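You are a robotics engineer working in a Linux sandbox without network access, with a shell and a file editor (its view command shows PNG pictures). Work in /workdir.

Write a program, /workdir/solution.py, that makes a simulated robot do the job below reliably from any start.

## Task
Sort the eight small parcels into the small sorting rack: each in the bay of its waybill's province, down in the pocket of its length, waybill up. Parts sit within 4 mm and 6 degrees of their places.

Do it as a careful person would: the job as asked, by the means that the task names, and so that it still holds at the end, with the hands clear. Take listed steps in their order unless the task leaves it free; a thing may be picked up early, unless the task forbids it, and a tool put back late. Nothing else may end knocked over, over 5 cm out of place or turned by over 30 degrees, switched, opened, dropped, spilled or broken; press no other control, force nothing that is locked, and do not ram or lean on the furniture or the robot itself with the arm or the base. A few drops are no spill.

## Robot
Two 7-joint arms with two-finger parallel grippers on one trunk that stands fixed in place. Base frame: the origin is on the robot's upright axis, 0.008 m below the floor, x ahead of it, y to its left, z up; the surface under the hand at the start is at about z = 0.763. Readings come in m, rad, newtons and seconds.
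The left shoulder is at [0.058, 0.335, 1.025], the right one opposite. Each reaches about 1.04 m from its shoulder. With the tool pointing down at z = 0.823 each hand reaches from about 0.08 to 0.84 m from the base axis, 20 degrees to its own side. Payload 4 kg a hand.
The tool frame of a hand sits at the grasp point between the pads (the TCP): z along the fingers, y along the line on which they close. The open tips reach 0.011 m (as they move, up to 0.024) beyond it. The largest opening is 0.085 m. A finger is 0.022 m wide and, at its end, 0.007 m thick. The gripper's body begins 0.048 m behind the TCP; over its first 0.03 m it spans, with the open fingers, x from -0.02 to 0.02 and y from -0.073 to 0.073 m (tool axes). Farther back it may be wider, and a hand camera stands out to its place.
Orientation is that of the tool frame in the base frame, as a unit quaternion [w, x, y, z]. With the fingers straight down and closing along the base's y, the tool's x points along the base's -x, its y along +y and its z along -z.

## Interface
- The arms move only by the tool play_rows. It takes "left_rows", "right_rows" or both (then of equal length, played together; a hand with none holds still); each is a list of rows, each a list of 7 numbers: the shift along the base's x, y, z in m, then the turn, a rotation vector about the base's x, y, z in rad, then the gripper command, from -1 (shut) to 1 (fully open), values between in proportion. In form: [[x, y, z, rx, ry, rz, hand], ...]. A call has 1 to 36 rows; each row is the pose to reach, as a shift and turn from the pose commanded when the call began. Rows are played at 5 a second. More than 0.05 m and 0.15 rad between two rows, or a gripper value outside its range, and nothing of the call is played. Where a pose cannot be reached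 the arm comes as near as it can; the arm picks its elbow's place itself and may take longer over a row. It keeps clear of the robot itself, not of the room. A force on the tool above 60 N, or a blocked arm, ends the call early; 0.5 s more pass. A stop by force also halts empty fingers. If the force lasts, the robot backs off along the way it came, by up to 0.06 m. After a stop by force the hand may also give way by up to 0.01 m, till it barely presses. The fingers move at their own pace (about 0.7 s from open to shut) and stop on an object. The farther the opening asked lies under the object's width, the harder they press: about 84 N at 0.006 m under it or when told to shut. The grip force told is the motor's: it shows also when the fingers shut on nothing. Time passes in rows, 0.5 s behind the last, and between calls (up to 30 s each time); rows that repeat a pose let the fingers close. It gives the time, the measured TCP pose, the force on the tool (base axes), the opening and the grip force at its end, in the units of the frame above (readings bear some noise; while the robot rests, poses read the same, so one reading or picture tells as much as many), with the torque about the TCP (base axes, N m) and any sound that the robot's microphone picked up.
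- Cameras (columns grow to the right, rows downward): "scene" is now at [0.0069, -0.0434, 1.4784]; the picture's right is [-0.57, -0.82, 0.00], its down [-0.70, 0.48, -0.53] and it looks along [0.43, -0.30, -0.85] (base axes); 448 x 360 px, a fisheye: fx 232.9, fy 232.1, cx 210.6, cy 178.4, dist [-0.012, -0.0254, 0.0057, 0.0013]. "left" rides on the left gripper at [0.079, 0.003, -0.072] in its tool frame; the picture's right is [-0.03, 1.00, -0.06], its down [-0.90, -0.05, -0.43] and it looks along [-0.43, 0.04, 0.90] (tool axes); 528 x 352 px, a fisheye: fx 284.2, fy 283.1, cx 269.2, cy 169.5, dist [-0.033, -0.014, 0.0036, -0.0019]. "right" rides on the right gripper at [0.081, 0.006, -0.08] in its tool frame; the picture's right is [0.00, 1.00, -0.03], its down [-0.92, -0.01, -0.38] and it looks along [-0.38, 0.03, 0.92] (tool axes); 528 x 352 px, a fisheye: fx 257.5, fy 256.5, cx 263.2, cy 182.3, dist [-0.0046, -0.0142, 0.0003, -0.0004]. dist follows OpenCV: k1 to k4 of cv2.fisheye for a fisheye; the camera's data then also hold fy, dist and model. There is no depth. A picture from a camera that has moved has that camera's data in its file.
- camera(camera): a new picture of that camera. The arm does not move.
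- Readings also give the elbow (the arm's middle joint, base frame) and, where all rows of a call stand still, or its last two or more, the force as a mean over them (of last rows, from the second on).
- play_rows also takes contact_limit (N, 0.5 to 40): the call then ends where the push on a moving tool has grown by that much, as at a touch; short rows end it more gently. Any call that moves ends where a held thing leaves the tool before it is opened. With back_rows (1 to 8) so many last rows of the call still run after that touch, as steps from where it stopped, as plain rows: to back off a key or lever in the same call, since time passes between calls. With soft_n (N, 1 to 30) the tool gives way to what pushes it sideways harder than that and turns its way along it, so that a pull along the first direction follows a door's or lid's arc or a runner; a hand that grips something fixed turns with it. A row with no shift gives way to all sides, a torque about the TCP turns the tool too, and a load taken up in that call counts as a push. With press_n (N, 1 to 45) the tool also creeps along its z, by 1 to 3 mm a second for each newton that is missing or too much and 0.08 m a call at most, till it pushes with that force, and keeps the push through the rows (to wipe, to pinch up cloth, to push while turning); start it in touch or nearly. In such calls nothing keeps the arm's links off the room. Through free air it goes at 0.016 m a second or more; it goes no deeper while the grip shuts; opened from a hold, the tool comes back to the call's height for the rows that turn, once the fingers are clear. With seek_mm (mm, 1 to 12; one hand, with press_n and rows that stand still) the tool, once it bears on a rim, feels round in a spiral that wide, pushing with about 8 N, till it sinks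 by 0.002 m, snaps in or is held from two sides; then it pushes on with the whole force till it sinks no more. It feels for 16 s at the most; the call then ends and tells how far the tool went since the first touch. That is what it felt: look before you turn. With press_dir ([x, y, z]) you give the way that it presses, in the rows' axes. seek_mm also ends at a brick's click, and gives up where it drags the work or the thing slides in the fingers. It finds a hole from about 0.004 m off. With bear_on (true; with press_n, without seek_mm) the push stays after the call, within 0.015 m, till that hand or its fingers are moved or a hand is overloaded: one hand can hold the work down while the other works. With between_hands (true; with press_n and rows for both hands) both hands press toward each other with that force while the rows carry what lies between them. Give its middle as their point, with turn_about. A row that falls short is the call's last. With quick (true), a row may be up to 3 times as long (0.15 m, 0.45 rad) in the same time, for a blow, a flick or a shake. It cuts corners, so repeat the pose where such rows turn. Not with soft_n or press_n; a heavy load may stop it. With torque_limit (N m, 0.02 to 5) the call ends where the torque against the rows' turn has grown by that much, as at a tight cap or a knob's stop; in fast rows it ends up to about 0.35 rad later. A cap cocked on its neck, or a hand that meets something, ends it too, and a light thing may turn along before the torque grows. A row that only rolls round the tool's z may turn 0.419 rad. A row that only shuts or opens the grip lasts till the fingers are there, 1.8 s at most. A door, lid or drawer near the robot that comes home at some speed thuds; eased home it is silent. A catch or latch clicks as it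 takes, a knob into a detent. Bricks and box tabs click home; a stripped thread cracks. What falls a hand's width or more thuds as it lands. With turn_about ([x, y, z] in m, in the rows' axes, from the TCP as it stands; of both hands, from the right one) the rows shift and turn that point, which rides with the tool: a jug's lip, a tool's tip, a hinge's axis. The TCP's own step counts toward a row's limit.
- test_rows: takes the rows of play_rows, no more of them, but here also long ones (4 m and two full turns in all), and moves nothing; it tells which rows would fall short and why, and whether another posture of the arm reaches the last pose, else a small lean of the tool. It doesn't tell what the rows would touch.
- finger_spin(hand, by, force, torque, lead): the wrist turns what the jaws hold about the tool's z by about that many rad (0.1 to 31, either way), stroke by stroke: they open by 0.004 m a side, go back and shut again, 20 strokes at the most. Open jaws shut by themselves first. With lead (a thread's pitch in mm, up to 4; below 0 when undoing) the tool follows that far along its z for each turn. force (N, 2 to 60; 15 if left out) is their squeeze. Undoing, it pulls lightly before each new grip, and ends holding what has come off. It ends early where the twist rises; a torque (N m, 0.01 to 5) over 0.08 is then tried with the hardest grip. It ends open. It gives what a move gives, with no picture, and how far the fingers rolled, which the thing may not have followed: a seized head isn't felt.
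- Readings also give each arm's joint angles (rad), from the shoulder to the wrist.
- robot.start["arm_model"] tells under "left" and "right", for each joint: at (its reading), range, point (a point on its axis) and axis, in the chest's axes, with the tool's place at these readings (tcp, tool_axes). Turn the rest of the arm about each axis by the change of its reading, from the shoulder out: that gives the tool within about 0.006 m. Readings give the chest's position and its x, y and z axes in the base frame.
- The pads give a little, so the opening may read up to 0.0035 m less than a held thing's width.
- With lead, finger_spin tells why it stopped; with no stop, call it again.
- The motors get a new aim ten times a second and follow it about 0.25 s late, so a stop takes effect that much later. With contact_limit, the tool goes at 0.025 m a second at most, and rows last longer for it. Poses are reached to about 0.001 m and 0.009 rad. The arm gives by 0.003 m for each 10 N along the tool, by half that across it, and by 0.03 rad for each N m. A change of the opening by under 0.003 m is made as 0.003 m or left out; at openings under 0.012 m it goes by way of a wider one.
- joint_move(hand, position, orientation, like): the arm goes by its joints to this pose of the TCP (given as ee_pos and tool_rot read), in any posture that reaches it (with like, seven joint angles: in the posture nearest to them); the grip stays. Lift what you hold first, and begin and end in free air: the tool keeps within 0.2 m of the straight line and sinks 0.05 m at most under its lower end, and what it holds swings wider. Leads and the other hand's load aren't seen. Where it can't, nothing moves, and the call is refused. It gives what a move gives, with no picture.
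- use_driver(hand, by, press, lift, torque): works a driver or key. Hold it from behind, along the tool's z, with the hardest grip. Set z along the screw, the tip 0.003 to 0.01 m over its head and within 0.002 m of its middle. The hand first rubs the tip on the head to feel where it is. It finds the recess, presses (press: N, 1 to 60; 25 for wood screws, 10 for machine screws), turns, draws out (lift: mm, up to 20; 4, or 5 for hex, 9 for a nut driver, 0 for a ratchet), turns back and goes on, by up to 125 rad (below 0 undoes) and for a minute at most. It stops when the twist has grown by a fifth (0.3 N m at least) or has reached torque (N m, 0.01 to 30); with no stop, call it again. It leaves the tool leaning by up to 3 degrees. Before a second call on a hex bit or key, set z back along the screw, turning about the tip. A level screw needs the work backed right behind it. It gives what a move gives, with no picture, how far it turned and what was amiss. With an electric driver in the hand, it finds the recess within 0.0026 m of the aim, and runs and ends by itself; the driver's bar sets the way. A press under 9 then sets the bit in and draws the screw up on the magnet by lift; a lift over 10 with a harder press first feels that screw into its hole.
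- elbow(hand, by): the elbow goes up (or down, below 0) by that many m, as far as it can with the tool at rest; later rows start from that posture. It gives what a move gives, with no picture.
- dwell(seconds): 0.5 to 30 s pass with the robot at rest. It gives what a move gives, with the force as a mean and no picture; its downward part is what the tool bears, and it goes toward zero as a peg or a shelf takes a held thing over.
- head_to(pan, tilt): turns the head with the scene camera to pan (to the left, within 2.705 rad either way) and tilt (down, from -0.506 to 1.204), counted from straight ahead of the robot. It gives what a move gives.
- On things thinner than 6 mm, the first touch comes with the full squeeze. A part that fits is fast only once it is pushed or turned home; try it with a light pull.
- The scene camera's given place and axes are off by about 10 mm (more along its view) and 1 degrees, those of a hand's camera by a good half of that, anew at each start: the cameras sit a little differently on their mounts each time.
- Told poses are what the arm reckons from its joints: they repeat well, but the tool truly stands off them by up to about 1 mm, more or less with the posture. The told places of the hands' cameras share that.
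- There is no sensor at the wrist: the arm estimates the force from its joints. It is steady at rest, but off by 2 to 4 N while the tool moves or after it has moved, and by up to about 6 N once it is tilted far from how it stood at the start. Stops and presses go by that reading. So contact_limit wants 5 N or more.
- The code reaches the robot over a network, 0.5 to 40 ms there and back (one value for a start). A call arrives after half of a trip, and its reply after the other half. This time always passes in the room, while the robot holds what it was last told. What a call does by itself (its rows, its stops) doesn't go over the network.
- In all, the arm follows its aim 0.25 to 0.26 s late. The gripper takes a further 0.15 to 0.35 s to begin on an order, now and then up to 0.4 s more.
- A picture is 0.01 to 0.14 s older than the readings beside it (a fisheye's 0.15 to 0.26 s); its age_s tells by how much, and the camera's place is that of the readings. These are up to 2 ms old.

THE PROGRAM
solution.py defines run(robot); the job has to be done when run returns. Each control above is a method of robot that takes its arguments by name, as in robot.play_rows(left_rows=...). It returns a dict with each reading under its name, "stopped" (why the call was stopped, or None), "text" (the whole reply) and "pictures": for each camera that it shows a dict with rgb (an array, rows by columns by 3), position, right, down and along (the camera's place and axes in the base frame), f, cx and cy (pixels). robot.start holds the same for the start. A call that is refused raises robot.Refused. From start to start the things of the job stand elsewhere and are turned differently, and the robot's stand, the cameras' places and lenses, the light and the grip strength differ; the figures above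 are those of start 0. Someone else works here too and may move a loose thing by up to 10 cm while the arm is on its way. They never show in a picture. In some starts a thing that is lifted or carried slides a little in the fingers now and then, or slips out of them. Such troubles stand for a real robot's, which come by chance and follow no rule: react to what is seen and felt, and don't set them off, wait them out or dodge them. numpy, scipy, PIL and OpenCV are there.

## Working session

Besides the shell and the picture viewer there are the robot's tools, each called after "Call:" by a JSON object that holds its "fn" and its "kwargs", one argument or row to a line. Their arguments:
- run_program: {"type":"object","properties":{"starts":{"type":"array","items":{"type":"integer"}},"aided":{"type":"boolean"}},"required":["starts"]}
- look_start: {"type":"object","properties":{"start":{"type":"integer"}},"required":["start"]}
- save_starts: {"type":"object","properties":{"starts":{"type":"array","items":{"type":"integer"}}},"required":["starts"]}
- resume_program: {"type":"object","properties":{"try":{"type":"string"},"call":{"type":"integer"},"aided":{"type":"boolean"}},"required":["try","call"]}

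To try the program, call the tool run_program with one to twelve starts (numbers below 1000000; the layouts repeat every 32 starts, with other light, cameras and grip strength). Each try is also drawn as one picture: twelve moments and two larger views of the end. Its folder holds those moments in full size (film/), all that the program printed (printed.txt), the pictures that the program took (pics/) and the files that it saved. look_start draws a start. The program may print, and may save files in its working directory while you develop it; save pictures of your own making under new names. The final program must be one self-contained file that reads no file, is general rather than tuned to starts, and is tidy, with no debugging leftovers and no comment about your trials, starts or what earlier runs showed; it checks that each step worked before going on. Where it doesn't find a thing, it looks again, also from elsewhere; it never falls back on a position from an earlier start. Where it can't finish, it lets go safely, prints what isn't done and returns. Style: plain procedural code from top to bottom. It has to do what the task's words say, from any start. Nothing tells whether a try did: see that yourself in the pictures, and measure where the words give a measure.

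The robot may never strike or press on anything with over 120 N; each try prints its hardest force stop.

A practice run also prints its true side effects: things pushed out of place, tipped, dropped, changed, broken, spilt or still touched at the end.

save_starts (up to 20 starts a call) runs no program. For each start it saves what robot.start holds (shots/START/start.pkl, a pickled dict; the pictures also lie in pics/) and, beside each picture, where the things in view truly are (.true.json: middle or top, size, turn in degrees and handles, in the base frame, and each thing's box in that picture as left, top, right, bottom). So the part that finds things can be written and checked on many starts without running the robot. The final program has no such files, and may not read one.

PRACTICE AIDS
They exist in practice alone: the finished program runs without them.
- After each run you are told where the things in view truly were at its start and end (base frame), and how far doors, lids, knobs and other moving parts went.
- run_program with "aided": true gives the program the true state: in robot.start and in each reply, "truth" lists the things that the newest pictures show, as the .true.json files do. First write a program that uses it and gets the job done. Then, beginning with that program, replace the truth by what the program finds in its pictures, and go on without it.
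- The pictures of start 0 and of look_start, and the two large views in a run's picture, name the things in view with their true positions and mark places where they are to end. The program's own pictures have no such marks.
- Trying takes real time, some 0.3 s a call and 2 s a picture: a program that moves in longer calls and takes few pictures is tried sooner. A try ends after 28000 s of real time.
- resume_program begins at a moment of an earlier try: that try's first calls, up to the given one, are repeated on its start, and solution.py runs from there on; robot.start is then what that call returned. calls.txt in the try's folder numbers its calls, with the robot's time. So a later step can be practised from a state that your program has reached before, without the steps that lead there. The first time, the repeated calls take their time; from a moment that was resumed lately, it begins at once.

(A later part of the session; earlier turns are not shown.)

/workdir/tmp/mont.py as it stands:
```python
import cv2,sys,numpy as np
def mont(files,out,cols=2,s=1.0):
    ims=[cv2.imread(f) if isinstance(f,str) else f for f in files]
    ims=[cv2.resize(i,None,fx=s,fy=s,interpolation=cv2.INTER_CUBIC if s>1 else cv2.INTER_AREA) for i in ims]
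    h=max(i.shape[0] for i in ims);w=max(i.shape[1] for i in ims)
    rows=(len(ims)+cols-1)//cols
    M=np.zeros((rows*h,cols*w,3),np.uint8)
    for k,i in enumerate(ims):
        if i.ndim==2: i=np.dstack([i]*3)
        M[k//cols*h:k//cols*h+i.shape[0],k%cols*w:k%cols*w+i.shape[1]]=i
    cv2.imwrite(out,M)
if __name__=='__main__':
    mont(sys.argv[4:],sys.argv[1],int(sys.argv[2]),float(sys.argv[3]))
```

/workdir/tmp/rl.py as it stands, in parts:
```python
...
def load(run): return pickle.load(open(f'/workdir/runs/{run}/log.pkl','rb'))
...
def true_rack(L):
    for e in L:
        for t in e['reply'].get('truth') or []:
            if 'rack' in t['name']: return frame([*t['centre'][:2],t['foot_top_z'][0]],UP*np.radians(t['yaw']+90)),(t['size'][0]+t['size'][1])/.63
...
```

```bash
cd /workdir && cat src/b_see.py
```

```text
# ---------------------------------------------------------------- pictures

def blur(image, sigma):
    return cv2.GaussianBlur(image, (0, 0), sigma)


def sample(image, pixels):
    pixels = pixels.astype(np.float32)
    return cv2.remap(image, pixels[..., 0], pixels[..., 1], cv2.INTER_LINEAR)


def told_camera(picture):
    axes = np.column_stack([picture["right"], picture["down"], picture["along"]])
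    return frame(picture["position"], Rotation.from_matrix(axes).as_rotvec())


def camera_pose(job, view):
    error = job["mount_error"][view["hand"]]
    return view["told"] @ frame(error[:3], error[3:])


def to_pixels(view, points):
    """The fisheye's picture of points that are given in the camera's own frame."""
    lens = view["lens"]
    radius = np.maximum(norm(points[..., :2]), 1e-9)
    angle = np.minimum(np.arctan2(radius, points[..., 2]), 1.3)
    bent = angle * np.polyval([*lens["dist"][::-1], 1], angle ** 2)
    return points[..., :2] * (bent / radius)[..., None] * [lens["f"], lens["fy"]] + [lens["cx"], lens["cy"]]


def project(job, view, points):
    return to_pixels(view, local(camera_pose(job, view), points))


def masked(job, view, mask, bodies, margin):
    """The mask without what the given bodies (sets of points) cover in the picture."""
    mask = mask.copy()
    for points in bodies:
        outline = cv2.convexHull(project(job, view, points).astype(np.int32))
        cv2.fillConvexPoly(mask, outline, 0)
        cv2.polylines(mask, [outline], True, 0, 2 * margin)
    return mask


def make_view(job, hand, picture, tool, opening):
    """Prepare a picture. The ratio of blue to red (tint) tells the materials apart in light and in shade."""
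    rgb = np.asarray(picture["rgb"], np.float32)
    smooth = blur(rgb, 0.6)
    view = {"hand": hand, "lens": picture, "told": told_camera(picture), "tool": tool, "rgb": smooth,
            "grey": rgb.mean(2), "tint": np.log((smooth[..., 2] + 4) / (smooth[..., 0] + 4))}
    lit = np.zeros(rgb.shape[:2], np.float32)
    bright = cv2.findNonZero((blur(view["grey"], 1) > 12).astype(np.uint8))
    if bright is not None:
        cv2.fillConvexPoly(lit, cv2.convexHull(bright), 1)
    fingers = [apply(tool, box_points(low, high, (3, 2, 3))) for low, high in hand_parts(opening)]
    view["clear"] = masked(job, view, cv2.erode(lit, np.ones((9, 9))), fingers, 3)
    return view


# ---------------------------------------------------------------- the rack

def first_hits(origin, rays):
    """The distance and the material of what each ray meets first on the rack."""
    inverse = 1 / np.where(abs(rays) < 1e-9, 1e-9, rays)[:, None]
    a, b = (RACK_LOWS - origin) * inverse, (RACK_HIGHS - origin) * inverse
    enter, leave = np.minimum(a, b).max(2), np.maximum(a, b).min(2)
    enter[(enter >= leave) | (enter <= 0)] = 9.0
    part, distance = enter.argmin(1), enter.min(1)
    material = np.where(distance < 9.0, RACK_MATERIALS[part], TABLE)
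    flank = origin[2] + distance * rays[:, 2] < RACK_HIGHS[part, 2] - 1e-5
    return distance, np.where((material == PLATE) & flank, OTHER, material)


def visible_edges(job, view):
    """The edge points of walls and name plates that should show, with normals toward the wall or the plate."""
    origin = local(job["rack"], camera_pose(job, view)[:3, 3]) / job["scale"]
    rays = unit(EDGE_POINTS - origin)
    across = unit(np.cross(rays, EDGE_DIRECTIONS))
    (near_a, a), (near_b, b), (_, wide_a), (_, wide_b) = [
        first_hits(origin, rays + angle * across) for angle in (2e-4, -2e-4, 0.008, -0.008)]
    wall = (np.maximum(a, b) == BLUE) & (np.minimum(a, b) == BODY)
    keep = (wall | (np.maximum(a, b) == PLATE)) & (a != b) & (a == wide_a) & (b == wide_b)
    keep &= abs(np.minimum(near_a, near_b) - norm(EDGE_POINTS - origin)) < 0.002
    pixels, ahead, inside = [project(job, view, apply(job["rack"], job["scale"] * (EDGE_POINTS + 1e-4 * step)))
                             for step in (0, EDGE_DIRECTIONS, across * np.sign(a - b)[:, None])]
    normals = unit(ahead - pixels)[:, ::-1] * [1, -1]
    normals *= np.sign(((inside - pixels) * normals).sum(1))[:, None]
    parcels = [parcel_points(job, kind, pose, (5, 3, 2)) for kind, pose in job["parcels"].items()]
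    keep &= sample(masked(job, view, view["clear"], parcels, 3), pixels[None])[0] > 0.99
    return EDGE_POINTS[keep], pixels[keep], normals[keep], wall[keep]


def edge_strength(view, pixels, normals, wall):
    """The step across each edge at the given pixels (edges x places x 2); about 1 for a clear edge."""
    across, along = normals[:, None], normals[:, None, ::-1] * [1.5, -1.5]
    steps = [sum(sample(image, pixels + slide * along + 0.6 * across)
                 - sample(image, pixels + slide * along - 0.6 * across) for slide in (-1, 0, 1))
             for image in (view["tint"], view["grey"])]
    return np.where(wall[:, None], steps[0] / 0.3, steps[1] / 30)


def match_edges(job, view, radius, slide=0):
    """Find the rack's edges within radius pixels, after sliding them as a whole by up to slide pixels."""
    points, pixels, normals, wall = visible_edges(job, view)
    if len(points) < 10:
        return {"view": view, "points": points[:0], "pixels": pixels[:0], "normals": normals[:0], "expected": 0}
    if slide:
        shifts = grid(slide + 1, slide + 1, 2)[..., :2].reshape(-1, 2)
        strength = edge_strength(view, pixels[::2, None] + shifts, normals[::2], wall[::2])
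        pixels = pixels + shifts[np.clip(strength, -1, 1).sum(0).argmax()]
    steps = np.arange(-radius - 0.5, radius + 0.6, 0.5)
    strength = edge_strength(view, pixels[:, None] + steps[:, None] * normals[:, None], normals, wall)
    best = strength[:, 1:-1].argmax(1) + 1
    before, peak, after = [strength[np.arange(len(best)), best + step] for step in (-1, 0, 1)]
    found = (peak >= before) & (peak >= after) & (peak > 0.45)
    distance = steps[best] + 0.25 * (before - after) / np.minimum(before - 2 * peak + after, -1e-6)
    return {"view": view, "points": points[found], "pixels": (pixels + distance[:, None] * normals)[found],
            "normals": normals[found], "expected": len(points)}


def edge_errors(job, matches):
    return np.concatenate([
        ((project(job, match["view"], apply(job["rack"], job["scale"] * match["points"])) - match["pixels"])
         * match["normals"]).sum(1) for match in matches])


def adjusted(job, change):
    """The job with its rack (x, y, z, heading, scale) and both cameras' mounts (6 numbers each) changed."""
    errors = {hand: job["mount_error"][hand] + part for hand, part in zip(HANDS, change[5:].reshape(2, 6))}
    return dict(job, rack=moved(job["rack"], change[:3], UP * change[3]), scale=job["scale"] + change[4],
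                mount_error=errors)


def fit_rack(job, views, rack_doubt, mount_doubt=(1e-6, 1e-6), radii=(5, 3, 2), slide=0):
    """Fit rack and mounts to the views, each as far as it is in doubt; only the last view may need to slide.

    Gives the fitted job, the share of the last view's edges that agree with it, and how many those are.
    """
    doubt = np.r_[rack_doubt, np.tile(np.repeat(mount_doubt, 3), 2)]
    state = np.zeros(len(doubt))
    for stage, radius in enumerate(radii):
        fitted = adjusted(job, state * doubt)
        matches = [match_edges(fitted, view, min(radius, 3)) for view in views[:-1]]
        matches.append(match_edges(fitted, views[-1], radius, 0 if stage else slide))
        errors = edge_errors(fitted, matches)
        slopes = np.column_stack([(edge_errors(adjusted(fitted, nudge), matches) - errors) / 1e-5
                                  for nudge in 1e-5 * np.eye(len(doubt))])
        arm_slopes = np.split((slopes[:, 5:11] + slopes[:, 11:]) * np.repeat(ARM_DOUBT, 3),
                              np.cumsum([len(match["points"]) for match in matches[:-1]], dtype=int))
        slopes = np.hstack([slopes * doubt, block_diag(*arm_slopes) * (len(views) > 1)])
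        step, prior = np.zeros(slopes.shape[1]), np.pad(state, (0, 6 * len(views)))
        for _ in range(8):
            weights = 0.5 / (1 + ((errors + slopes @ step) * 3 / radius) ** 2)
            step = -np.linalg.solve(slopes.T * weights @ slopes + np.eye(len(step)),
                                    slopes.T @ (weights * errors) + prior)
        state += step[:len(state)]
    fitted = adjusted(job, state * doubt)
    agreeing = int((abs(edge_errors(fitted, matches[-1:])) < 1.5).sum())
    return fitted, agreeing / max(matches[-1]["expected"], 1), agreeing


def guess_rack(job, view):
    """Search the table for the pattern of the blue pocket walls; gives the likeliest poses with their scales."""
    pitch, size, patch = 0.003, 300, 125
    walls = np.minimum(cv2.morphologyEx(blur(view["tint"], 0.8), cv2.MORPH_TOPHAT, np.ones((13, 13))), 0.35)
    walls *= view["clear"] * (view["tint"] > -0.3)
    camera, table = camera_pose(job, view), job["rack"][2, 3]
    middle = camera[:3, 3] + camera[:3, 2] * (table - camera[2, 3]) / camera[2, 2]
    guesses = []
    for angle in np.radians(np.arange(-60, 61, 3)):
        plane = apply(frame(middle, UP * angle), grid(size, size, pitch))
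        levels = [blur(sample(walls, project(job, view, plane + UP * (floor + RIM / 2))), 1) for _, floor in ROWS]
        for scale in np.arange(0.88, 1.13, 0.03):
            score = 0
            for row, level in enumerate(levels):
                pattern = np.zeros((patch, patch), np.float32)
                for bay, length in itertools.product((2 * row, 2 * row + 1), PARCEL_LENGTH):
                    half = np.array([PARCEL_LENGTH[length], PARCEL_WIDTH]) / 2 + POCKET_PLAY + WALL / 2
                    corners = patch // 2 - (pocket_middle(bay, length)[:2] + [half, -half]) * scale / pitch
                    cv2.rectangle(pattern, *np.rint(corners[:, ::-1]).astype(int).tolist(), 1)
                score = score + cv2.matchTemplate(level, blur(pattern, 1) - blur(pattern, 4), cv2.TM_CCORR)
            _, peak, _, (column, line) = cv2.minMaxLoc(score)
            guesses.append((peak, frame(plane[line + patch // 2, column + patch // 2], UP * angle), scale))
    return [guess[1:] for guess in sorted(guesses, key=lambda guess: -guess[0])[:4]]


def read_plates(job, views):
    """Read the characters on the name plates; gives each province's bay, or None if they are not clear."""
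    scores = np.zeros((len(PROVINCES), len(BAYS)))
    for view, (bay, (front, middle, floor)) in itertools.product(views, enumerate(BAYS)):
        plate = grid(26, 150, 0.001) + [front + np.mean(PLATE_SPAN), middle, floor + PLATE_TOP]
        image = sample(view["grey"], project(job, view, apply(job["rack"], job["scale"] * plate)))
        for index, province in enumerate(PROVINCES):
            match = cv2.matchTemplate(blur(image, 0.6), blur(WAYBILLS[province], 0.6)[23:43], cv2.TM_CCOEFF_NORMED)
            scores[index, bay] = max(scores[index, bay], match.max() * (image.min() > 0))
    provinces, bays = linear_sum_assignment(-scores)
    return dict(zip(PROVINCES, bays)) if scores[provinces, bays].min() > 0.55 else None


# ---------------------------------------------------------------- the waybills

WAYBILL_GRID = grid(70, 42, 0.001)


def print_contrast(image, seen, sigma):
    """The print without the shading across it, scaled to length one over the pixels that are seen."""
    weight = seen.astype(np.float32)
    fine, coarse = [(blur(image * weight, s) + 1e-6) / (blur(weight, s) + 1e-6) for s in (sigma, 3 + 2 * sigma)]
    contrast = fine / coarse - np.mean((fine / coarse)[seen])
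    return contrast / (norm(contrast[seen]) + 1e-9)


def align_waybill(job, view, pose, province, lean=1e-5, squeeze=1e-5, sigmas=(2.0, 1.2, 0.7)):
    """Refine a waybill's pose on its print, as far as it may lean and be squeezed; gives pose, match and stretch."""
    camera = camera_pose(job, view)[:3, 3]
    grey = blur(view["grey"], 0.0004 * view["lens"]["f"] / max(norm(camera - pose[:3, 3]), 0.05))
    stiffness = (0.005 / np.array([0.01, 0.01, 0.01, lean, lean, 0.2, squeeze])) ** 2
    total, match = np.zeros(7), 0.0
    for sigma in sigmas:
        for _ in range(8):
            points = job["scale"] * WAYBILL_GRID * [1, 1 + total[6], 1]
            pixels, rays = project(job, view, apply(pose, points)), points - local(pose, camera)
            seen = np.pad(sample(view["clear"], pixels)[1:-1, 1:-1] > 0.99, 1)
            if seen[22:58].mean() < 0.4 or rays[0, 0, 2] > -0.02:
                return pose, 0.0, 0.0
            wanted, shown = [print_contrast(image, seen, sigma) for image in (WAYBILLS[province], sample(grey, pixels))]
            match = float(shown[seen] @ wanted[seen])
            slope = np.dstack(np.gradient(wanted, -0.001 * job["scale"]))
            slope = np.dstack([slope, -(slope * rays[..., :2]).sum(2) / rays[..., 2]])
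            inner = cv2.erode(seen.astype(np.uint8), None) > 0
            slopes = np.dstack([slope, np.cross(points, slope), slope[..., 1] * points[..., 1]])[inner]
            step = np.linalg.solve(slopes.T @ slopes + np.diag(stiffness),
                                   slopes.T @ (wanted - shown / max(match, 0.5))[inner] - stiffness * total)
            total += step
            pose = pose @ frame(step[:3], step[3:6])
            if norm(slopes @ step) < 0.01 * sigma:
                break
    return pose, match, total[6]


def paper_and_ink(rgb):
    """From a picture at 1 mm a pixel: where it is white and where it has fine dark strokes, at 2 mm a pixel."""
    paper = cv2.morphologyEx(rgb, cv2.MORPH_CLOSE, cv2.getStructuringElement(cv2.MORPH_ELLIPSE, (13, 13)))
    layers = np.sqrt(paper[..., 2]), ((paper - rgb) / np.sqrt(paper + 10))[..., 0]
    return [blur(cv2.resize(layer, None, fx=0.5, fy=0.5, interpolation=cv2.INTER_AREA), 0.8) for layer in layers]


def spot_waybills(job, view, height):
    """Rough poses of what looks like a waybill that lies about level at this height."""
    size = 320
    camera = camera_pose(job, view)
    middle = camera[:3, 3] + camera[:3, 2] * (height - camera[2, 3]) / camera[2, 2]
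    pixels = project(job, view, middle + grid(2 * size, 2 * size, 0.001 * job["scale"]))
    layers = paper_and_ink(sample(view["rgb"], pixels))
    waybill = np.pad(100 * np.mean(list(WAYBILLS.values()), 0), 1, "edge")
    paper, ink = paper_and_ink(np.dstack([np.pad(waybill, 5, constant_values=card) for card in (80, 60, 30)]))
    plane = grid(size, size, 0.002 * job["scale"])
    peaks = []
    for degrees in range(0, 360, 8):
        turn = cv2.getRotationMatrix2D(((size - 1) / 2,) * 2, -degrees, 1)
        white, strokes = [cv2.warpAffine(layer, turn, (size, size)) for layer in layers]
        score = (0.3 * cv2.matchTemplate(white, paper, cv2.TM_CCOEFF_NORMED)
                 + 0.7 * cv2.matchTemplate(strokes[2:-2, 2:-2], ink[2:-2, 2:-2], cv2.TM_CCOEFF_NORMED))
        for line, column in np.argwhere((score > 0.5) & (score == cv2.dilate(score, np.ones((15, 15))))):
            window = np.s_[line:line + paper.shape[0], column:column + paper.shape[1]]
            if strokes[window].std() > 0.3:
                pose = frame(middle, UP * np.radians(degrees)) @ frame(plane[window].mean((0, 1)))
                peaks.append((score[line, column], pose))
    spots = []
    for _, pose in sorted(peaks, key=lambda peak: -peak[0]):
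        if all(norm(pose[:3, 3] - other[:3, 3]) > 0.02 for other in spots):
            spots.append(pose)
    return spots[:14]


def read_waybill(job, view, spot):
    """Try every province both ways round on a spot; gives province and pose, or None if none stands out."""
    trials = [align_waybill(job, view, spot @ frame(turn=UP * turn), province, 0.1, sigmas=(2.0,))
              for province in PROVINCES for turn in (0, np.pi)]
    pose, match, _ = max(trials, key=lambda trial: trial[1])
    if match < 0.6:
        return None
    trials = sorted([(*align_waybill(job, view, pose, province, 0.3, sigmas=(1.2, 0.8)), province)
                     for province in PROVINCES], key=lambda trial: -trial[1])
    pose, match, _, province = trials[0]
    if match < 0.72 or match - trials[1][1] < 0.06:
        return None
    level, level_match, _ = align_waybill(job, view, frame(pose[:3, 3], UP * heading(pose)), province, sigmas=(0.8,))
    is_level = pose[2, 2] > 0.9992 or pose[2, 2] > 0.99 and level_match > match - 0.004
    return province, level if is_level else pose


def length_evidence(job, view, pose):
    """For each end, the share of the top that a long parcel would have there which does show as cardboard."""
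    def patch(distance, rows):
        pixels = project(job, view, apply(pose, job["scale"] * (grid(rows, 40, 0.001) + [distance, 0, 0])))
        return np.log(sample(view["rgb"], pixels)[sample(view["clear"], pixels) > 0.99] + 4)

    paper = np.percentile(patch(0, 60), 75, axis=0)
    rims = np.vstack([patch(0.039, 2), patch(-0.039, 2)]) - paper
    if len(rims) < 20:
        return []
    card = np.median(rims[rims.mean(1) <= np.median(rims.mean(1))], axis=0)
    shares = []
    for end in (patch(0.0505, 8) - paper, patch(-0.0505, 8) - paper):
        if len(end) > 100:
            tint, light = end[:, 2] - end[:, 0], end.mean(1)
            brown = (tint < -0.25) & (tint > card[2] - card[0] - 0.4) & (light > min(card.mean(), -0.6) - 0.35)
            shares.append(np.mean(brown | (light > -0.1) & (tint < 0.04)))
    return shares
```

```bash
cd /workdir && cat src/d_survey.py src/e_plan.py; cat tmp/rl.py tmp/gr.py tmp/show.sh
```

```text
# ---------------------------------------------------------------- looking

def take_view(job, hand):
    picture = job["robot"].camera(camera=hand)["pictures"][hand]
    return make_view(job, hand, picture, tool_pose(job, hand), job["readings"][hand + "_grip_width"])


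def look_at(job, hand, target, yaw, tilt, distance):
    """Take a picture of a point from this distance, with the point a little above the picture's middle."""
    pose = hand_pose(target, yaw, tilt) @ frame(-apply(job["mount"][hand], distance * np.array([0, -0.12, 1])))
    pose = within_reach(hand, pose, target)
    make_room(job, hand, pose)
    travel(job, hand, at_height(pose, max(pose[2, 3], job["rack"][2, 3] + TRAVEL_HEIGHT - 0.02)))
    return take_view(job, hand)


def find_rack(job):
    """Look over the table, from one place after another, till the rack shows; gives the view that shows it."""
    for x, y in itertools.product((0.62, 0.5, 0.74), (-0.04, 0.04, -0.25, 0.25)):
        view = look_at(job, "left" if y > 0 else "right", np.array([x, y, job["rack"][2, 3]]), 0, 0.4, 0.46)
        fits = [fit_rack(dict(job, rack=rack, scale=scale), [view], (0.02, 0.02, 0.01, 0.1, 0.05), radii=(5, 3, 2, 2))
                for rack, scale in guess_rack(job, view)]
        fitted, share, count = max(fits, key=lambda fit: fit[2])
        if share > 0.65 and count > 150:
            job.update(fitted)
            return view
    raise RuntimeError("the sorting rack wasn't found")


def survey_rack(job):
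    """Measure the rack and both cameras' mounts from several sides, and read the bays' name plates."""
    views = [find_rack(job)]
    for hand in sorted(HANDS, key=lambda hand: hand != views[0]["hand"]):
        side = HANDS[hand]
        for yaw, tilt, distance in ((0, 0.4, 0.42), (0, 0.7, 0.3), (0, 0.35, 0.22), (0.9, -0.05, 0.25),
                                    (-1.5, 0.6, 0.27), (-2.6, 0, 0.27), (-0.7, 0.3, 0.3), (0, 0.1, 0.3)):
            view = look_at(job, hand, apply(job["rack"], 0.04 * UP), side * yaw, tilt, distance)
            fitted, share, _ = fit_rack(job, views + [view], (0.01, 0.01, 0.01, 0.03, 0.03), (0.006, 0.01),
                                        radii=(7, 5, 3, 2), slide=30)
            if share > 0.6:
                job.update(fitted)
                views.append(view)
            if sum(view["hand"] == hand for view in views[1:]) == 6:
                break
        if sum(view["hand"] == hand for view in views) < 3:
            raise RuntimeError(f"the {hand} camera doesn't show the rack clearly")
    job["bays"] = read_plates(job, views)
    if not job["bays"]:
        raise RuntimeError("the bays' name plates can't be read")


def track_rack(job, view):
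    """Follow the rack, and what is in it, in a picture from close by; tells whether it shows."""
    fitted, share, count = fit_rack(job, [view], (0.001, 0.001, 0.0002, 0.002, 0))
    if share < 0.55:
        guesses = [job["rack"]] + [rack for rack, _ in guess_rack(job, view) if near(rack, job["rack"], 0.11, 0.6)]
        fitted, share, count = max([fit_rack(dict(job, rack=rack), [view], (0.02, 0.02, 0, 0.1, 0), radii=(7, 5, 3, 2),
                                             slide=30) for rack in guesses], key=lambda fit: fit[1] * fit[2])
        if share < 0.65 or count < 80:
            return False
    change = fitted["rack"] @ np.linalg.inv(job["rack"])
    job["parcels"].update({kind: change @ job["parcels"][kind] for kind in set(KINDS) - set(unsorted(job))})
    job["rack"] = fitted["rack"]
    return True


def identify(job, view, province, pose):
    """The kind of the parcel under a waybill, by the cardboard at its ends or else by what lay there before."""
    shares = length_evidence(job, view, pose)
    if shares and min(shares) < 0.3:
        return province, "short"
    if len(shares) == 2 and min(shares) > 0.58:
        return province, "long"
    for kind, known in job["parcels"].items():
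        if kind[0] == province and near(pose, known, 0.02, 0.5):
            return kind
    return None


def note_parcels(job, view, heights=()):
    """Note the parcels whose waybills show where they were last seen or at about these heights; gives their kinds."""
    seen = {}
    for spot in [*job["parcels"].values(), *(spot for height in heights for spot in spot_waybills(job, view, height))]:
        reading = read_waybill(job, view, spot)
        kind = reading and identify(job, view, *reading)
        if not kind or any(near(reading[1], pose, 0.025, np.pi) for pose in seen.values()):
            continue
        pose, known = reading[1], job["parcels"].get(kind)
        seen[kind] = pose
        shift = offset(view["tool"], pose)[0]
        if known is None or not near(pose, known, 0.012, 0.15) or norm(shift * [1, 1, 0.3]) < 0.05:
            job["parcels"] = {other: place for other, place in job["parcels"].items()
                              if not near(place, pose, 0.025, np.pi)}
            job["parcels"][kind] = pose
    return list(seen)


def look_at_trays(job):
    for hand, side in HANDS.items():
        target = apply(job["rack"], job["scale"] * np.array([0.02, side * 0.34, 0.046]))
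        note_parcels(job, look_at(job, hand, target, 0, 0.4, 0.33), [target[2]])


# ---------------------------------------------------------------- planning

def seat_pose(job, kind, pocket):
    """A parcel's pose when it is down in a pocket."""
    return pocket_pose(job, pocket) @ frame(UP * parcel_size(job, kind)[2])


def is_seated(job, kind, pose, pocket):
    error = np.linalg.inv(seat_pose(job, kind, pocket)) @ pose
    return (abs(error[:3, 3]) < [0.0045, 0.0045, 0.005]).all() and abs(error[0, 0]) > 0.996 and error[2, 2] > 0.997


def unsorted(job):
    return [kind for kind in KINDS if kind not in job["parcels"] or not is_seated(job, kind, job["parcels"][kind], kind)]


def obstacles(job, but=None):
    """Boxes for the table, the rack's two steps up to their rims, and the parcels that lie anywhere."""
    boxes = [(job["rack"], np.array([-2, -2, -1]), np.array([2, 2, job["scale"] * RIM]))]
    for front, floor in ROWS:
        corners = [front, -RACK_HALF_WIDTH, -1], [front + ROW_DEPTH, RACK_HALF_WIDTH, floor + RIM]
        boxes.append((job["rack"], *job["scale"] * np.array(corners)))
    return boxes + [parcel_box(job, kind, pose) for kind, pose in job["parcels"].items() if kind != but]


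def hand_points(opening):
    return np.vstack([box_points(low, high, (3, 2, 3)) for low, high in hand_parts(opening) + WRIST_PARTS])


def clearance(boxes, points):
    return min([box_distance(box, points).min() for box in boxes], default=1.0)


def grip_pose(job, kind, along, tilt, depth):
    """The tool's pose in a parcel's frame, with the pads' lowest corners this deep under the waybill."""
    lowest = tip_reach(parcel_size(job, kind)[1]) * np.cos(tilt) + 0.011 * abs(np.sin(tilt))
    return hand_pose((along, 0, lowest - depth), 0, tilt)


def plan_transfer(job, kind, hands, pockets):
    """The best way for one of the hands to bring a parcel into one of the pockets, or None if none reaches."""
    length, width, height = parcel_size(job, kind)
    boxes, best = obstacles(job, kind), None
    deepest = min(height - job["scale"] * POCKET_DEPTH - 0.004, 0.027)
    shapes = {gap: hand_points(width + 2 * gap) for gap in (0.003, RELEASE_GAP, 0.008)}
    for hand, pocket, turn, tilt, along, depth in itertools.product(
            hands, pockets, (0, np.pi), (0.0, 0.2, 0.35, 0.5, 0.62, 0.75), (0, -0.22, 0.22), {deepest, min(deepest, 0.017)}):
        flip, grip = frame(turn=UP * turn), grip_pose(job, kind, along * length, tilt, depth)
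        pick, place = job["parcels"][kind] @ flip @ grip, seat_pose(job, kind, pocket) @ grip
        outward = unit(pick[:2, 3] - shoulder(hand)[:2]) @ unit(pick[:2, 0])
        stretch = max(overreach(hand, pick), 0)
        crossing = max(-HANDS[hand] * pick[1, 3] - 0.1, 0)
        score = -1.5 * (tilt - 0.35) ** 2 - abs(along) + 0.2 * outward - 25 * stretch - 4 * crossing + 30 * depth
        if overreach(hand, place) > -0.004 or stretch > 0.04 or outward < -0.4 or best and score < best["score"]:
            continue
        room_there = min(clearance(boxes, apply(place, shapes[RELEASE_GAP])),
                         clearance(boxes[3:], parcel_points(job, kind, seat_pose(job, kind, pocket), (7, 3, 3))))
        for gap, shape in shapes.items():
            room = min(clearance(boxes, apply(pick, shape)), room_there)
            total = score + 400 * min(room - 0.0035, 0) + 60 * (gap - 0.008)
            if not best or total > best["score"]:
                best = {"score": total, "room": room, "kind": kind, "hand": hand, "pocket": pocket, "flip": flip,
                        "grip": grip, "opening": width + 2 * gap}
    return best


def plan_next(job, kinds):
    """Choose the parcel with most room; one that no arm can both reach and deliver goes by way of another pocket."""
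    plans = []
    for kind in kinds:
        plan = plan_transfer(job, kind, HANDS, [kind])
        if not plan:
            pockets = [pocket for pocket in KINDS if pocket[1] == kind[1] and plan_transfer(
                dict(job, parcels={kind: seat_pose(job, kind, pocket)}), kind, HANDS, [kind])]
            plan = plan_transfer(job, kind, HANDS, pockets)
        if plan:
            plan["score"] += 1.0 * (plan["pocket"] != kind) + 0.5 * (plan["hand"] == job["busy_hand"])
            plans.append(plan)
    return max(plans, key=lambda plan: plan["score"], default=None)


def carrying_path(job, hand, load, goal):
    """Poses that take the hand with its load (points in the tool frame) to above the goal, just clear of everything."""
    start, boxes = tool_pose(job, hand), obstacles(job)
    behind = max(local(job["rack"], start[:3, 3])[0] - 0.09, 0)
    poses = subdivided([start, moved(start, -behind * job["rack"][:3, 0]), goal], 0.02)
    body = np.vstack([load, hand_points(job["opening"][hand])])
    heights = []
    for pose in poses:
        points = apply(within_reach(hand, pose), body)
        rise = job["rack"][2, 3] + 0.055 * job["scale"] - points[:, 2].min()
        for box in boxes[1:]:
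            top = apply(box[0], box_points(*box[1:]))[:, 2].max()
            over = box_distance(box, points * [1, 1, 0] + UP * (top - 0.015)) < 0.025
            rise = max(rise, top - points[over, 2].min(initial=9.0))
        heights.append(pose[2, 3] + rise + 0.02)
    heights = np.minimum(np.maximum.accumulate(heights), np.maximum.accumulate(heights[::-1])[::-1])
    return [at_height(pose, height) for pose, height in zip(poses, heights)]

import pickle,sys,time
from sol import *
from mont import mont
np.set_printoptions(suppress=True,linewidth=200,precision=1)
ID={('short',42):'JIANGSU',('short',44):'ZHEJIANG',('short',46):'HENAN',('short',48):'SHANDONG',('long',36):'SHANDONG',('long',38):'JIANGSU',('long',40):'ZHEJIANG',('long',42):'HENAN'}
def load(run): return pickle.load(open(f'/workdir/runs/{run}/log.pkl','rb'))
def view_of(e,job=None):
    job=job or e['job'];h=e['kw']['camera']
    return make_view(job,h,e['reply']['pictures'][h],tool_pose({'readings':e['last']},h),e['last'][h+'_grip_width'])
def true_rack(L):
    for e in L:
        for t in e['reply'].get('truth') or []:
            if 'rack' in t['name']: return frame([*t['centre'][:2],t['foot_top_z'][0]],UP*np.radians(t['yaw']+90)),(t['size'][0]+t['size'][1])/.63
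def kind_of(t,k):
    ln=t['name'].split()[0];key=min([q for q in ID if q[0]==ln],key=lambda q:abs(q[1]-t['size'][2]/k*1e3));return ID[key],ln
def draw(e,job=None,v=None,rack=True,extra={}):
    job=job or e['job'];v=v or view_of(e,job);im=cv2.resize(np.asarray(v['lens']['rgb'])[...,::-1],None,fx=2,fy=2,interpolation=cv2.INTER_CUBIC)
    im=(255*(im/255)**.7).astype(np.uint8)
    if rack:
        for p in visible_edges(job,v)[1]: cv2.circle(im,tuple(np.rint(p*2+.5).astype(int)),1,(0,0,255),-1)
    for k,p in {**job['parcels'],**extra}.items():
        for q in project(job,v,np.vstack([parcel_points(job,k,p,c) for c in((12,2,2),(2,7,2),(2,2,5))])): cv2.circle(im,tuple(np.rint(q*2+.5).astype(int)),1,(0,255,0),-1)
    return im
if __name__=='__main__':
    L=load(sys.argv[1]);ns=[int(a) for a in sys.argv[3:]]
    mont([draw(L[n]) for n in ns],'a.png',2 if len(ns)<=4 else 3,float(sys.argv[2])/2)
from rl import *
import glob,os
for r in sorted(os.listdir('../runs')):
    if not os.path.exists(f'../runs/{r}/log.pkl') or r<sys.argv[1]: continue
    L=load(r)
    try: k=true_rack(L)[1]
    except Exception as e: k=[e['job']['scale'] for e in L if 'job' in e][-1]
    out=[];prev={}
    for e in L[1:]:
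        if e.get('name')!='play_rows': continue
        h='left' if 'left_rows' in e['kw'] else 'right'
        c=(e['kw'][h+'_rows'][-1][6]+1)/2*85
        if c<52*k and abs(prev.get(h,0)-c)>0.01:
            out.append(f"{h[0]}{52*k-c:.1f}/{52*k-e['reply'][h+'_grip_width']*1e3:.1f}/{e['reply'][h+'_grip_force']}"+('!' if e['reply']['stopped'] else ''))
        prev[h]=c
    print(r,round(k,3),' '.join(out))
#!/bin/bash
# show.sh run first last : log lines between call numbers
awk -v a=$2 -v b=$3 '/^[0-9]/{n=$1} n>=a&&n<=b' /workdir/runs/$1/log.txt | sed -E 's/<transfer//; s/<sort_parcels//; s/<survey_rack//; s/( g [0-9.]+ [0-9.]+) \[[^]]*\]/\1/; s/; the commanded pose.*//; s/stopped in row/row/; s/ \((left|right) hand\)//; s/the force on the tool changed by as much as was asked/contact/; s/array//g; s/  +/ /g; s/\[ /[/g'"; s/'//g" | cut -c1-210
```

```bash
cd /workdir/tmp && python3 gr.py 021 2>&1 | cut -c1-900
```

```text
021_start12 0.948 r0.6/0.1/2.7 r3.8/0.5/11.3 r3.8/0.5/9.2 r3.8/0.5/10.6 r3.8/0.5/9.9 r3.8/0.5/10.6 l3.8/0.5/10.7 l3.8/0.5/9.3 l3.8/0.5/10.8 l3.8/0.5/9.3
021_start13 1.078 r0.4/-0.4/0.1 r0.6/-0.1/4.6 r3.6/0.5/19.5 r3.6/0.5/26.4 r3.6/0.5/27.5 r3.6/0.5/27.1 l3.6/0.5/25.2 l3.6/0.5/18.8 l3.6/0.5/27.1 l3.6/0.5/26.2
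021_start14 1.051 r0.3/0.1/1.5 r0.6/-0.1/0.6 r0.8/0.1/3.7 r3.5/1.0/23.2 r3.5/1.0/20.1 r3.5/1.0/22.6 r3.5/0.5/26.4 l3.5/1.0/23.7 l3.5/1.0/20.9 l3.5/1.0/22.6 l3.5/1.0/23.3
021_start16 0.937 r0.6/0.2/2.3 r3.8/0.8/11.0 r3.8/0.8/10.7 r3.8/0.8/13.5 r3.8/0.8/13.3 l3.8/0.8/10.1 l3.8/0.8/11.9 l3.8/0.8/10.8 l3.8/0.8/12.7
021_start17 0.933 r0.5/0.0/1.1 r0.8/0.0/1.0 r3.7/2.4/7.2 r3.7/2.4/5.7 r3.7/1.8/9.7 r3.7/3.6/0.0! l3.7/3.6/0.1! l3.7/2.4/5.4 l3.7/2.1/6.6 l3.7/2.1/7.6
021_start18 1.019 r0.4/0.2/0.1 r0.6/0.2/0.1 r0.9/0.2/4.1 r3.6/0.6/18.2 r3.6/0.6/18.1 r3.6/0.6/18.9 r3.6/0.6/23.4 l3.6/0.6/20.8 l3.6/0.6/17.8 l3.6/0.6/18.7 l3.6/0.6/16.4
021_start19 1.022 r0.5/-0.0/0.0 r0.7/0.4/3.2 r3.7/1.2/14.0 r3.7/1.2/16.4 r3.7/1.2/15.0 r3.7/1.2/15.7 l3.7/1.2/17.1 l3.7/1.2/17.7 l3.7/0.8/16.2 l3.7/1.2/14.2
021_start2 1.01 r0.5/-0.1/0.6 r0.7/-0.1/0.8 r0.5/-0.1/0.3 r0.7/-0.1/0.6 r1.0/1.0/1.9 r1.2/0.7/1.7 r1.5/1.0/3.4 r0.5/-0.1/0.3 r0.7/-0.1/0.2 r1.0/1.0/2.2 r0.5/0.7/1.1 r0.7/0.7/0.7 r1.0/-0.1/1.1 r0.5/-0.1/0.7 r0.7/-0.1/1.5 r0.5/-0.1/0.3 r0.7/-0.1/0.1 r1.0/1.0/2.4 r0.5/-0.4/0.0 r0.7/0.7/2.1 r1.0/0.7/1.8 r1.2/1.0/3.1 l0.5/-0.1/0.6 l0.7/-0.1/0.3 l1.0/0.7/2.5 l0.5/-0.1/0.6 l0.7/-0.1/1.3 l0.5/-0.1/0.5 l0.7/-0.1/0.0 l1.0/1.0/2.1 l1.2/0.7/1.4 l1.5/1.0/3.8 l0.5/0.7/0.9 l0.7/0.7/0.6 l1.0/-0.1/0.6 l1.2/1.0/2.7 l0.5/-0.1/0.8 l0.7/-0.1/0.8
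021_start21 0.951 r0.5/0.2/1.4 r0.8/-0.2/0.5 r1.0/0.2/4.8 r3.7/0.6/24.3 r3.7/0.6/25.2 r3.7/0.6/25.8 r3.7/0.6/25.8 l3.7/0.6/24.6 l3.7/0.6/25.6 l3.7/0.6/25.8 l3.7/0.6/24.5
021_start6 1.038 r0.4/0.1/2.8 r3.6/0.7/21.1 r3.6/0.7/18.9 r3.6/0.7/20.5 r3.6/0.7/19.5 l3.6/0.7/18.9 l3.6/0.7/19.0 l3.6/0.7/19.9 l3.6/0.7/19.2
```

```bash
cd /workdir/tmp && cat > gh.py <<'E'
from rl import *
L=load(sys.argv[1]);k=[e['job']['scale'] for e in L if 'job' in e][-1]
try: k=true_rack(L)[1]
except Exception: pass
prev={}
for e in L[1:]:
    if e.get('name')!='play_rows': continue
    h='left' if 'left_rows' in e['kw'] else 'right'
    c=(e['kw'][h+'_rows'][-1][6]+1)/2*85
    if c<52*k:
        if abs(prev.get(h,0)-c)>0.01: print(f"\n{e['n']} {h[0]}{52*k-c:.1f}:",end='')
        print(f" {52*k-e['reply'][h+'_grip_width']*1e3:.1f}/{e['reply'][h+'_grip_force']}"+('!' if e['reply']['stopped'] else ''),end='')
    prev[h]=c
print()
E
python3 gh.py 021_start2 | awk 'NF>3'; python3 gh.py 021_start17 | awk 'NF>3'; python3 gh.py 021_start16 | awk 'NF>3' | head -4
```

```text
53 r0.7: -0.1/0.8 -0.1/0.1
77 r1.5: 1.0/3.4 1.0/3.0 1.0/3.3 1.0/3.2
97 r1.0: 1.0/2.2 1.0/1.7 1.0/2.3 1.0/1.0 1.0/2.5
120 r1.0: -0.1/1.1 0.7/0.0 0.7/0.0
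145 r0.7: -0.1/1.5 0.7/0.0
164 r1.0: 1.0/2.4 1.0/2.2 1.0/2.0 1.0/2.4 1.0/2.4
187 r1.2: 1.0/3.1 1.0/3.2 1.0/3.3 1.0/3.7
208 l1.0: 0.7/2.5 1.0/0.0 1.0/0.0
233 l0.7: -0.1/1.3 -0.1/0.1
256 l1.5: 1.0/3.8 1.0/4.1 -0.8/14.5 -2.6/27.9 -2.6/28.0 -0.8/17.1! -1.5/20.0 -1.9/21.8 -0.4/12.2! -1.1/17.7 -1.5/19.4 -0.8/14.6! -1.1/19.0 -1.5/20.3 -0.8/14.8! -1.5/19.6 -1.5/21.9 -0.8/15.6! -0.8/14.1!
315 l1.2: 1.0/2.7 1.0/2.4 1.0/2.5 1.0/1.8 0.7/3.7 0.7/4.3 0.7/4.3 1.4/1.4 1.4/1.2 1.4/1.4!
344 l0.7: -0.1/0.8 -0.1/0.1 -0.1/0.0
56 r3.7: 2.4/7.2 2.4/6.9 2.4/6.3 2.4/6.6
72 r3.7: 2.4/5.7 2.4/4.9 2.4/5.7 2.4/5.5
90 r3.7: 1.8/9.7 1.8/9.1 1.8/9.6 1.8/9.3
127 l3.7: 2.4/5.4 2.4/5.3 2.4/5.7 2.4/6.1
143 l3.7: 2.1/6.6 2.4/6.0 2.4/5.9 2.1/6.6
161 l3.7: 2.1/7.6 2.1/7.3 2.1/7.7 2.1/7.1
54 r3.8: 0.8/11.0 0.8/10.9 0.8/10.7 0.8/10.9
70 r3.8: 0.8/10.7 0.8/10.0 0.8/10.0 0.8/10.6 0.8/10.2
87 r3.8: 0.8/13.5 0.8/13.7 0.8/13.0 0.8/13.6 0.8/13.5
104 r3.8: 0.8/13.3 0.8/13.0 0.8/13.0 0.8/13.1
```

```bash
cd /workdir && grep -E "plan_next" runs/021_start17/log.txt | sed -E "s/'score[^,]*, 'room[^,]*,//; s/array//g; s/'//g" | cut -c1-190; tmp/show.sh 021_start17 105 112;  tmp/show.sh 021_start2 256 264
```

```text
    plan_next None
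    plan_next { kind: (ZHEJIANG, short), hand: right, pocket: (ZHEJIANG, short), flip: 1, grip: ([0.  , 0.  , 0.35]), opening: 0.0646}
    plan_next { kind: (SHANDONG, short), hand: right, pocket: (SHANDONG, short), flip: 1, grip: ([0. , 0. , 0.5]), opening: 0.0646}
    plan_next { kind: (SHANDONG, short), hand: right, pocket: (SHANDONG, short), flip: 1, grip: ([-0.02, -0.  ,  0.2 ]), opening: 0.0646}
    plan_next { kind: (SHANDONG, long), hand: right, pocket: (SHANDONG, long), flip: 1, grip: ([0.  , 0.01, 0.35]), opening: 0.0646}
    plan_next { kind: (HENAN, long), hand: right, pocket: (HENAN, long), flip: -1, grip: ([0.  , 0.01, 0.35]), opening: 0.0646}
    plan_next { kind: (JIANGSU, short), hand: left, pocket: (JIANGSU, short), flip: 1, grip: ([0.  , 0.  , 0.35]), opening: 0.0646}
    plan_next { kind: (HENAN, short), hand: left, pocket: (HENAN, short), flip: -1, grip: ([0.  , 0.  , 0.35]), opening: 0.0646}
    plan_next { kind: (JIANGSU, long), hand: left, pocket: (JIANGSU, long), flip: -1, grip: ([0.  , 0.01, 0.35]), opening: 0.0646}
    plan_next { kind: (JIANGSU, short), hand: left, pocket: (JIANGSU, short), flip: 1, grip: ([0.  , 0.  , 0.35]), opening: 0.0646}
    plan_next { kind: (ZHEJIANG, long), hand: left, pocket: (ZHEJIANG, long), flip: -1, grip: ([0.  , 0.01, 0.5 ]), opening: 0.0646}
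    plan_next { kind: (JIANGSU, short), hand: left, pocket: (JIANGSU, short), flip: 1, grip: ([-0.02,  0.01,  0.35]), opening: 0.0646}
    plan_next { kind: (JIANGSU, short), hand: left, pocket: (JIANGSU, short), flip: 1, grip: ([-0.02,  0.01,  0.35]), opening: 0.0646}
    plan_next None
    plan_next { kind: (HENAN, long), hand: right, pocket: (HENAN, long), flip: -1, grip: ([0.  , 0.01, 0.35]), opening: 0.0646}
    plan_next { kind: (HENAN, long), hand: right, pocket: (HENAN, long), flip: -1, grip: ([0.  , 0.01, 0.35]), opening: 0.0646}
    plan_next { kind: (HENAN, long), hand: right, pocket: (HENAN, long), flip: -1, grip: ([-0.02,  0.01,  0.2 ]), opening: 0.0646}
    plan_next { kind: (HENAN, long), hand: right, pocket: (HENAN, long), flip: -1, grip: ([0.  , 0.01, 0.35]), opening: 0.0646}
    plan_next { kind: (HENAN, long), hand: right, pocket: (HENAN, long), flip: -1, grip: ([-0.02,  0.01,  0.2 ]), opening: 0.0646}
    plan_next { kind: (HENAN, long), hand: right, pocket: (HENAN, long), flip: -1, grip: ([0.  , 0.01, 0.35]), opening: 0.0646}
    plan_next { kind: (HENAN, long), hand: right, pocket: (HENAN, long), flip: -1, grip: ([-0.02,  0.01,  0.35]), opening: 0.0646}
    plan_next { kind: (HENAN, long), hand: right, pocket: (HENAN, long), flip: -1, grip: ([0.  , 0.01, 0.35]), opening: 0.0646}
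    plan_next { kind: (HENAN, long), hand: right, pocket: (HENAN, long), flip: -1, grip: ([-0.02,  0.01,  0.35]), opening: 0.0646}
    plan_next { kind: (HENAN, long), hand: right, pocket: (HENAN, long), flip: -1, grip: ([0.  , 0.01, 0.35]), opening: 0.0646}
    plan_next { kind: (HENAN, long), hand: right, pocket: (HENAN, long), flip: -1, grip: ([-0.02,  0.01,  0.35]), opening: 0.0646}
    plan_next { kind: (HENAN, long), hand: right, pocket: (HENAN, long), flip: -1, grip: ([0.  , 0.01, 0.35]), opening: 0.0646}
    plan_next { kind: (HENAN, long), hand: right, pocket: (HENAN, long), flip: -1, grip: ([-0.02,  0.01,  0.35]), opening: 0.0646}
    plan_next { kind: (HENAN, long), hand: right, pocket: (HENAN, long), flip: -1, grip: ([0.  , 0.01, 0.35]), opening: 0.0646}
    plan_next { kind: (HENAN, long), hand: right, pocket: (HENAN, long), flip: -1, grip: ([-0.02,  0.01,  0.35]), opening: 0.0646}
    plan_next { kind: (HENAN, long), hand: right, pocket: (HENAN, long), flip: -1, grip: ([0.  , 0.01, 0.35]), opening: 0.0646}
105 PIC right reach_for 289 36
 note_parcels [HENl]
106 215.4 r set_opening<close_on<grip_parcel [722.5 -363.8 796. ] [-39.9 20.3 -0.1] F [-0.2, -0.6, 1.9] g 0.0449 0.0 STOP row 3: the held thing left the tool
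107 216.9 r set_opening<let_go [722.5 -363.8 796.1] [-39.9 20.3 -0.1] F [-0.2, -0.7, 1.9] g 0.0536 0.0 
108 218.7 r move<let_go [722.6 -363.3 846.1] [-39.9 20.3 -0.1] F [-0.8, -0.8, 1.2] g 0.0536 0.1 
109 PIC right transfer 298 37
 note_parcels []
 plan_next {score: 0.8972, room: 0.0056, kind: (JIANGSU, short), hand: left, pocket: (JIANGSU, short), flip: 1, grip: ([0. , 0. , 0.35]), opening: 0.0646}
110 222.9 r move<travel<park<make_room<reach_for [419.8 -515.1 1080.3] [-0.3 17.1 0.2] F [1.1, -1.8, -2.1] g 0.0536 0.0 
111 226.7 l move<travel<reach_for [564.1 158.9 859.6] [-6.4 20.1 -0.2] F [1.7, 0.8, 2.4] g 0.0653 0.0 
112 PIC left reach_for 307 37
 note_parcels [HENs, JIAs, ZHEl, JIAl]
256 547.7 l set_opening<close_on<grip_parcel [730.7 214.9 798. ] [-6. 19.8 -0.2] F [0.5, 0.6, -2.0] g 0.0515 3.8 
257 552.2 l move<put_in_pocket [545.8 81.7 888.1] [-0.7 20.4 0. ] F [0.3, 0.7, -3.5] g 0.0515 4.1 
258 PIC left put_in_pocket 741 121
 measure_held [0.5 0. -2.1 0.1 20.1 -0.1]
 fit_rack (0.9, 136, ([-0.1, -0.1, 0. , 0. ]))
259 554.5 l move<put_in_pocket [552.1 81.2 841.8] [0.4 20.4 -1. ] F [5.1, 2.6, 13.8] g 0.0533 14.5 
260 PIC left put_in_pocket 745 122
 measure_held [-1.2 0.8 -18.4 -4.3 37.3 7.6]
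 fit_rack (0.87, 113, ([-0.5, 0.1, -0. , -0. ]))
261 557.9 l move<put_in_pocket [544.5 86. 818.3] [-4.3 37.3 7.2] F [2.7, 9.4, 25.0] g 0.0551 27.9 
262 PIC left put_in_pocket 753 122
 measure_held [-0.7 5. -24.7 -16.5 36. 28.7]
 fit_rack (0.83, 82, ([-0.5, 0.1, -0.2, -0. ]))
263 561.6 l move<put_in_pocket [543.8 80.6 821.9] [-15.7 35.2 26.2] F [-2.1, 8.6, 50.4] g 0.0551 28.0 
264 PIC left put_in_pocket 761 122
 measure_held [-1. 5. -24.5 -16.4 35.6 28.7]
 fit_rack (0.8, 78, ([0.5, -1.1, 0.1, 0. ]))
```

```bash
cd /workdir/tmp && cat mont.py; python3 rl.py 012_start8 1.1 146 148 150 152 154 187 && cp a.png b.png; grep PIC ../runs/021_start2/log.txt | grep look_at | awk '{printf "%s ", $1}'
```

```text
import cv2,sys,numpy as np
def mont(files,out,cols=2,s=1.0):
    ims=[cv2.imread(f) if isinstance(f,str) else f for f in files]
    ims=[cv2.resize(i,None,fx=s,fy=s,interpolation=cv2.INTER_CUBIC if s>1 else cv2.INTER_AREA) for i in ims]
    h=max(i.shape[0] for i in ims);w=max(i.shape[1] for i in ims)
    rows=(len(ims)+cols-1)//cols
    M=np.zeros((rows*h,cols*w,3),np.uint8)
    for k,i in enumerate(ims):
        if i.ndim==2: i=np.dstack([i]*3)
        M[k//cols*h:k//cols*h+i.shape[0],k%cols*w:k%cols*w+i.shape[1]]=i
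    cv2.imwrite(out,M)
if __name__=='__main__':
    mont(sys.argv[4:],sys.argv[1],int(sys.argv[2]),float(sys.argv[3]))
10 12 14 16 18 21 23 27 29 31 33 36 38 41 44 60 62 127 129 131 134 136 151 153 215 218 220 222 224 239 241 294 296 298 300 302 335 351 353 355 357 359 398 
```

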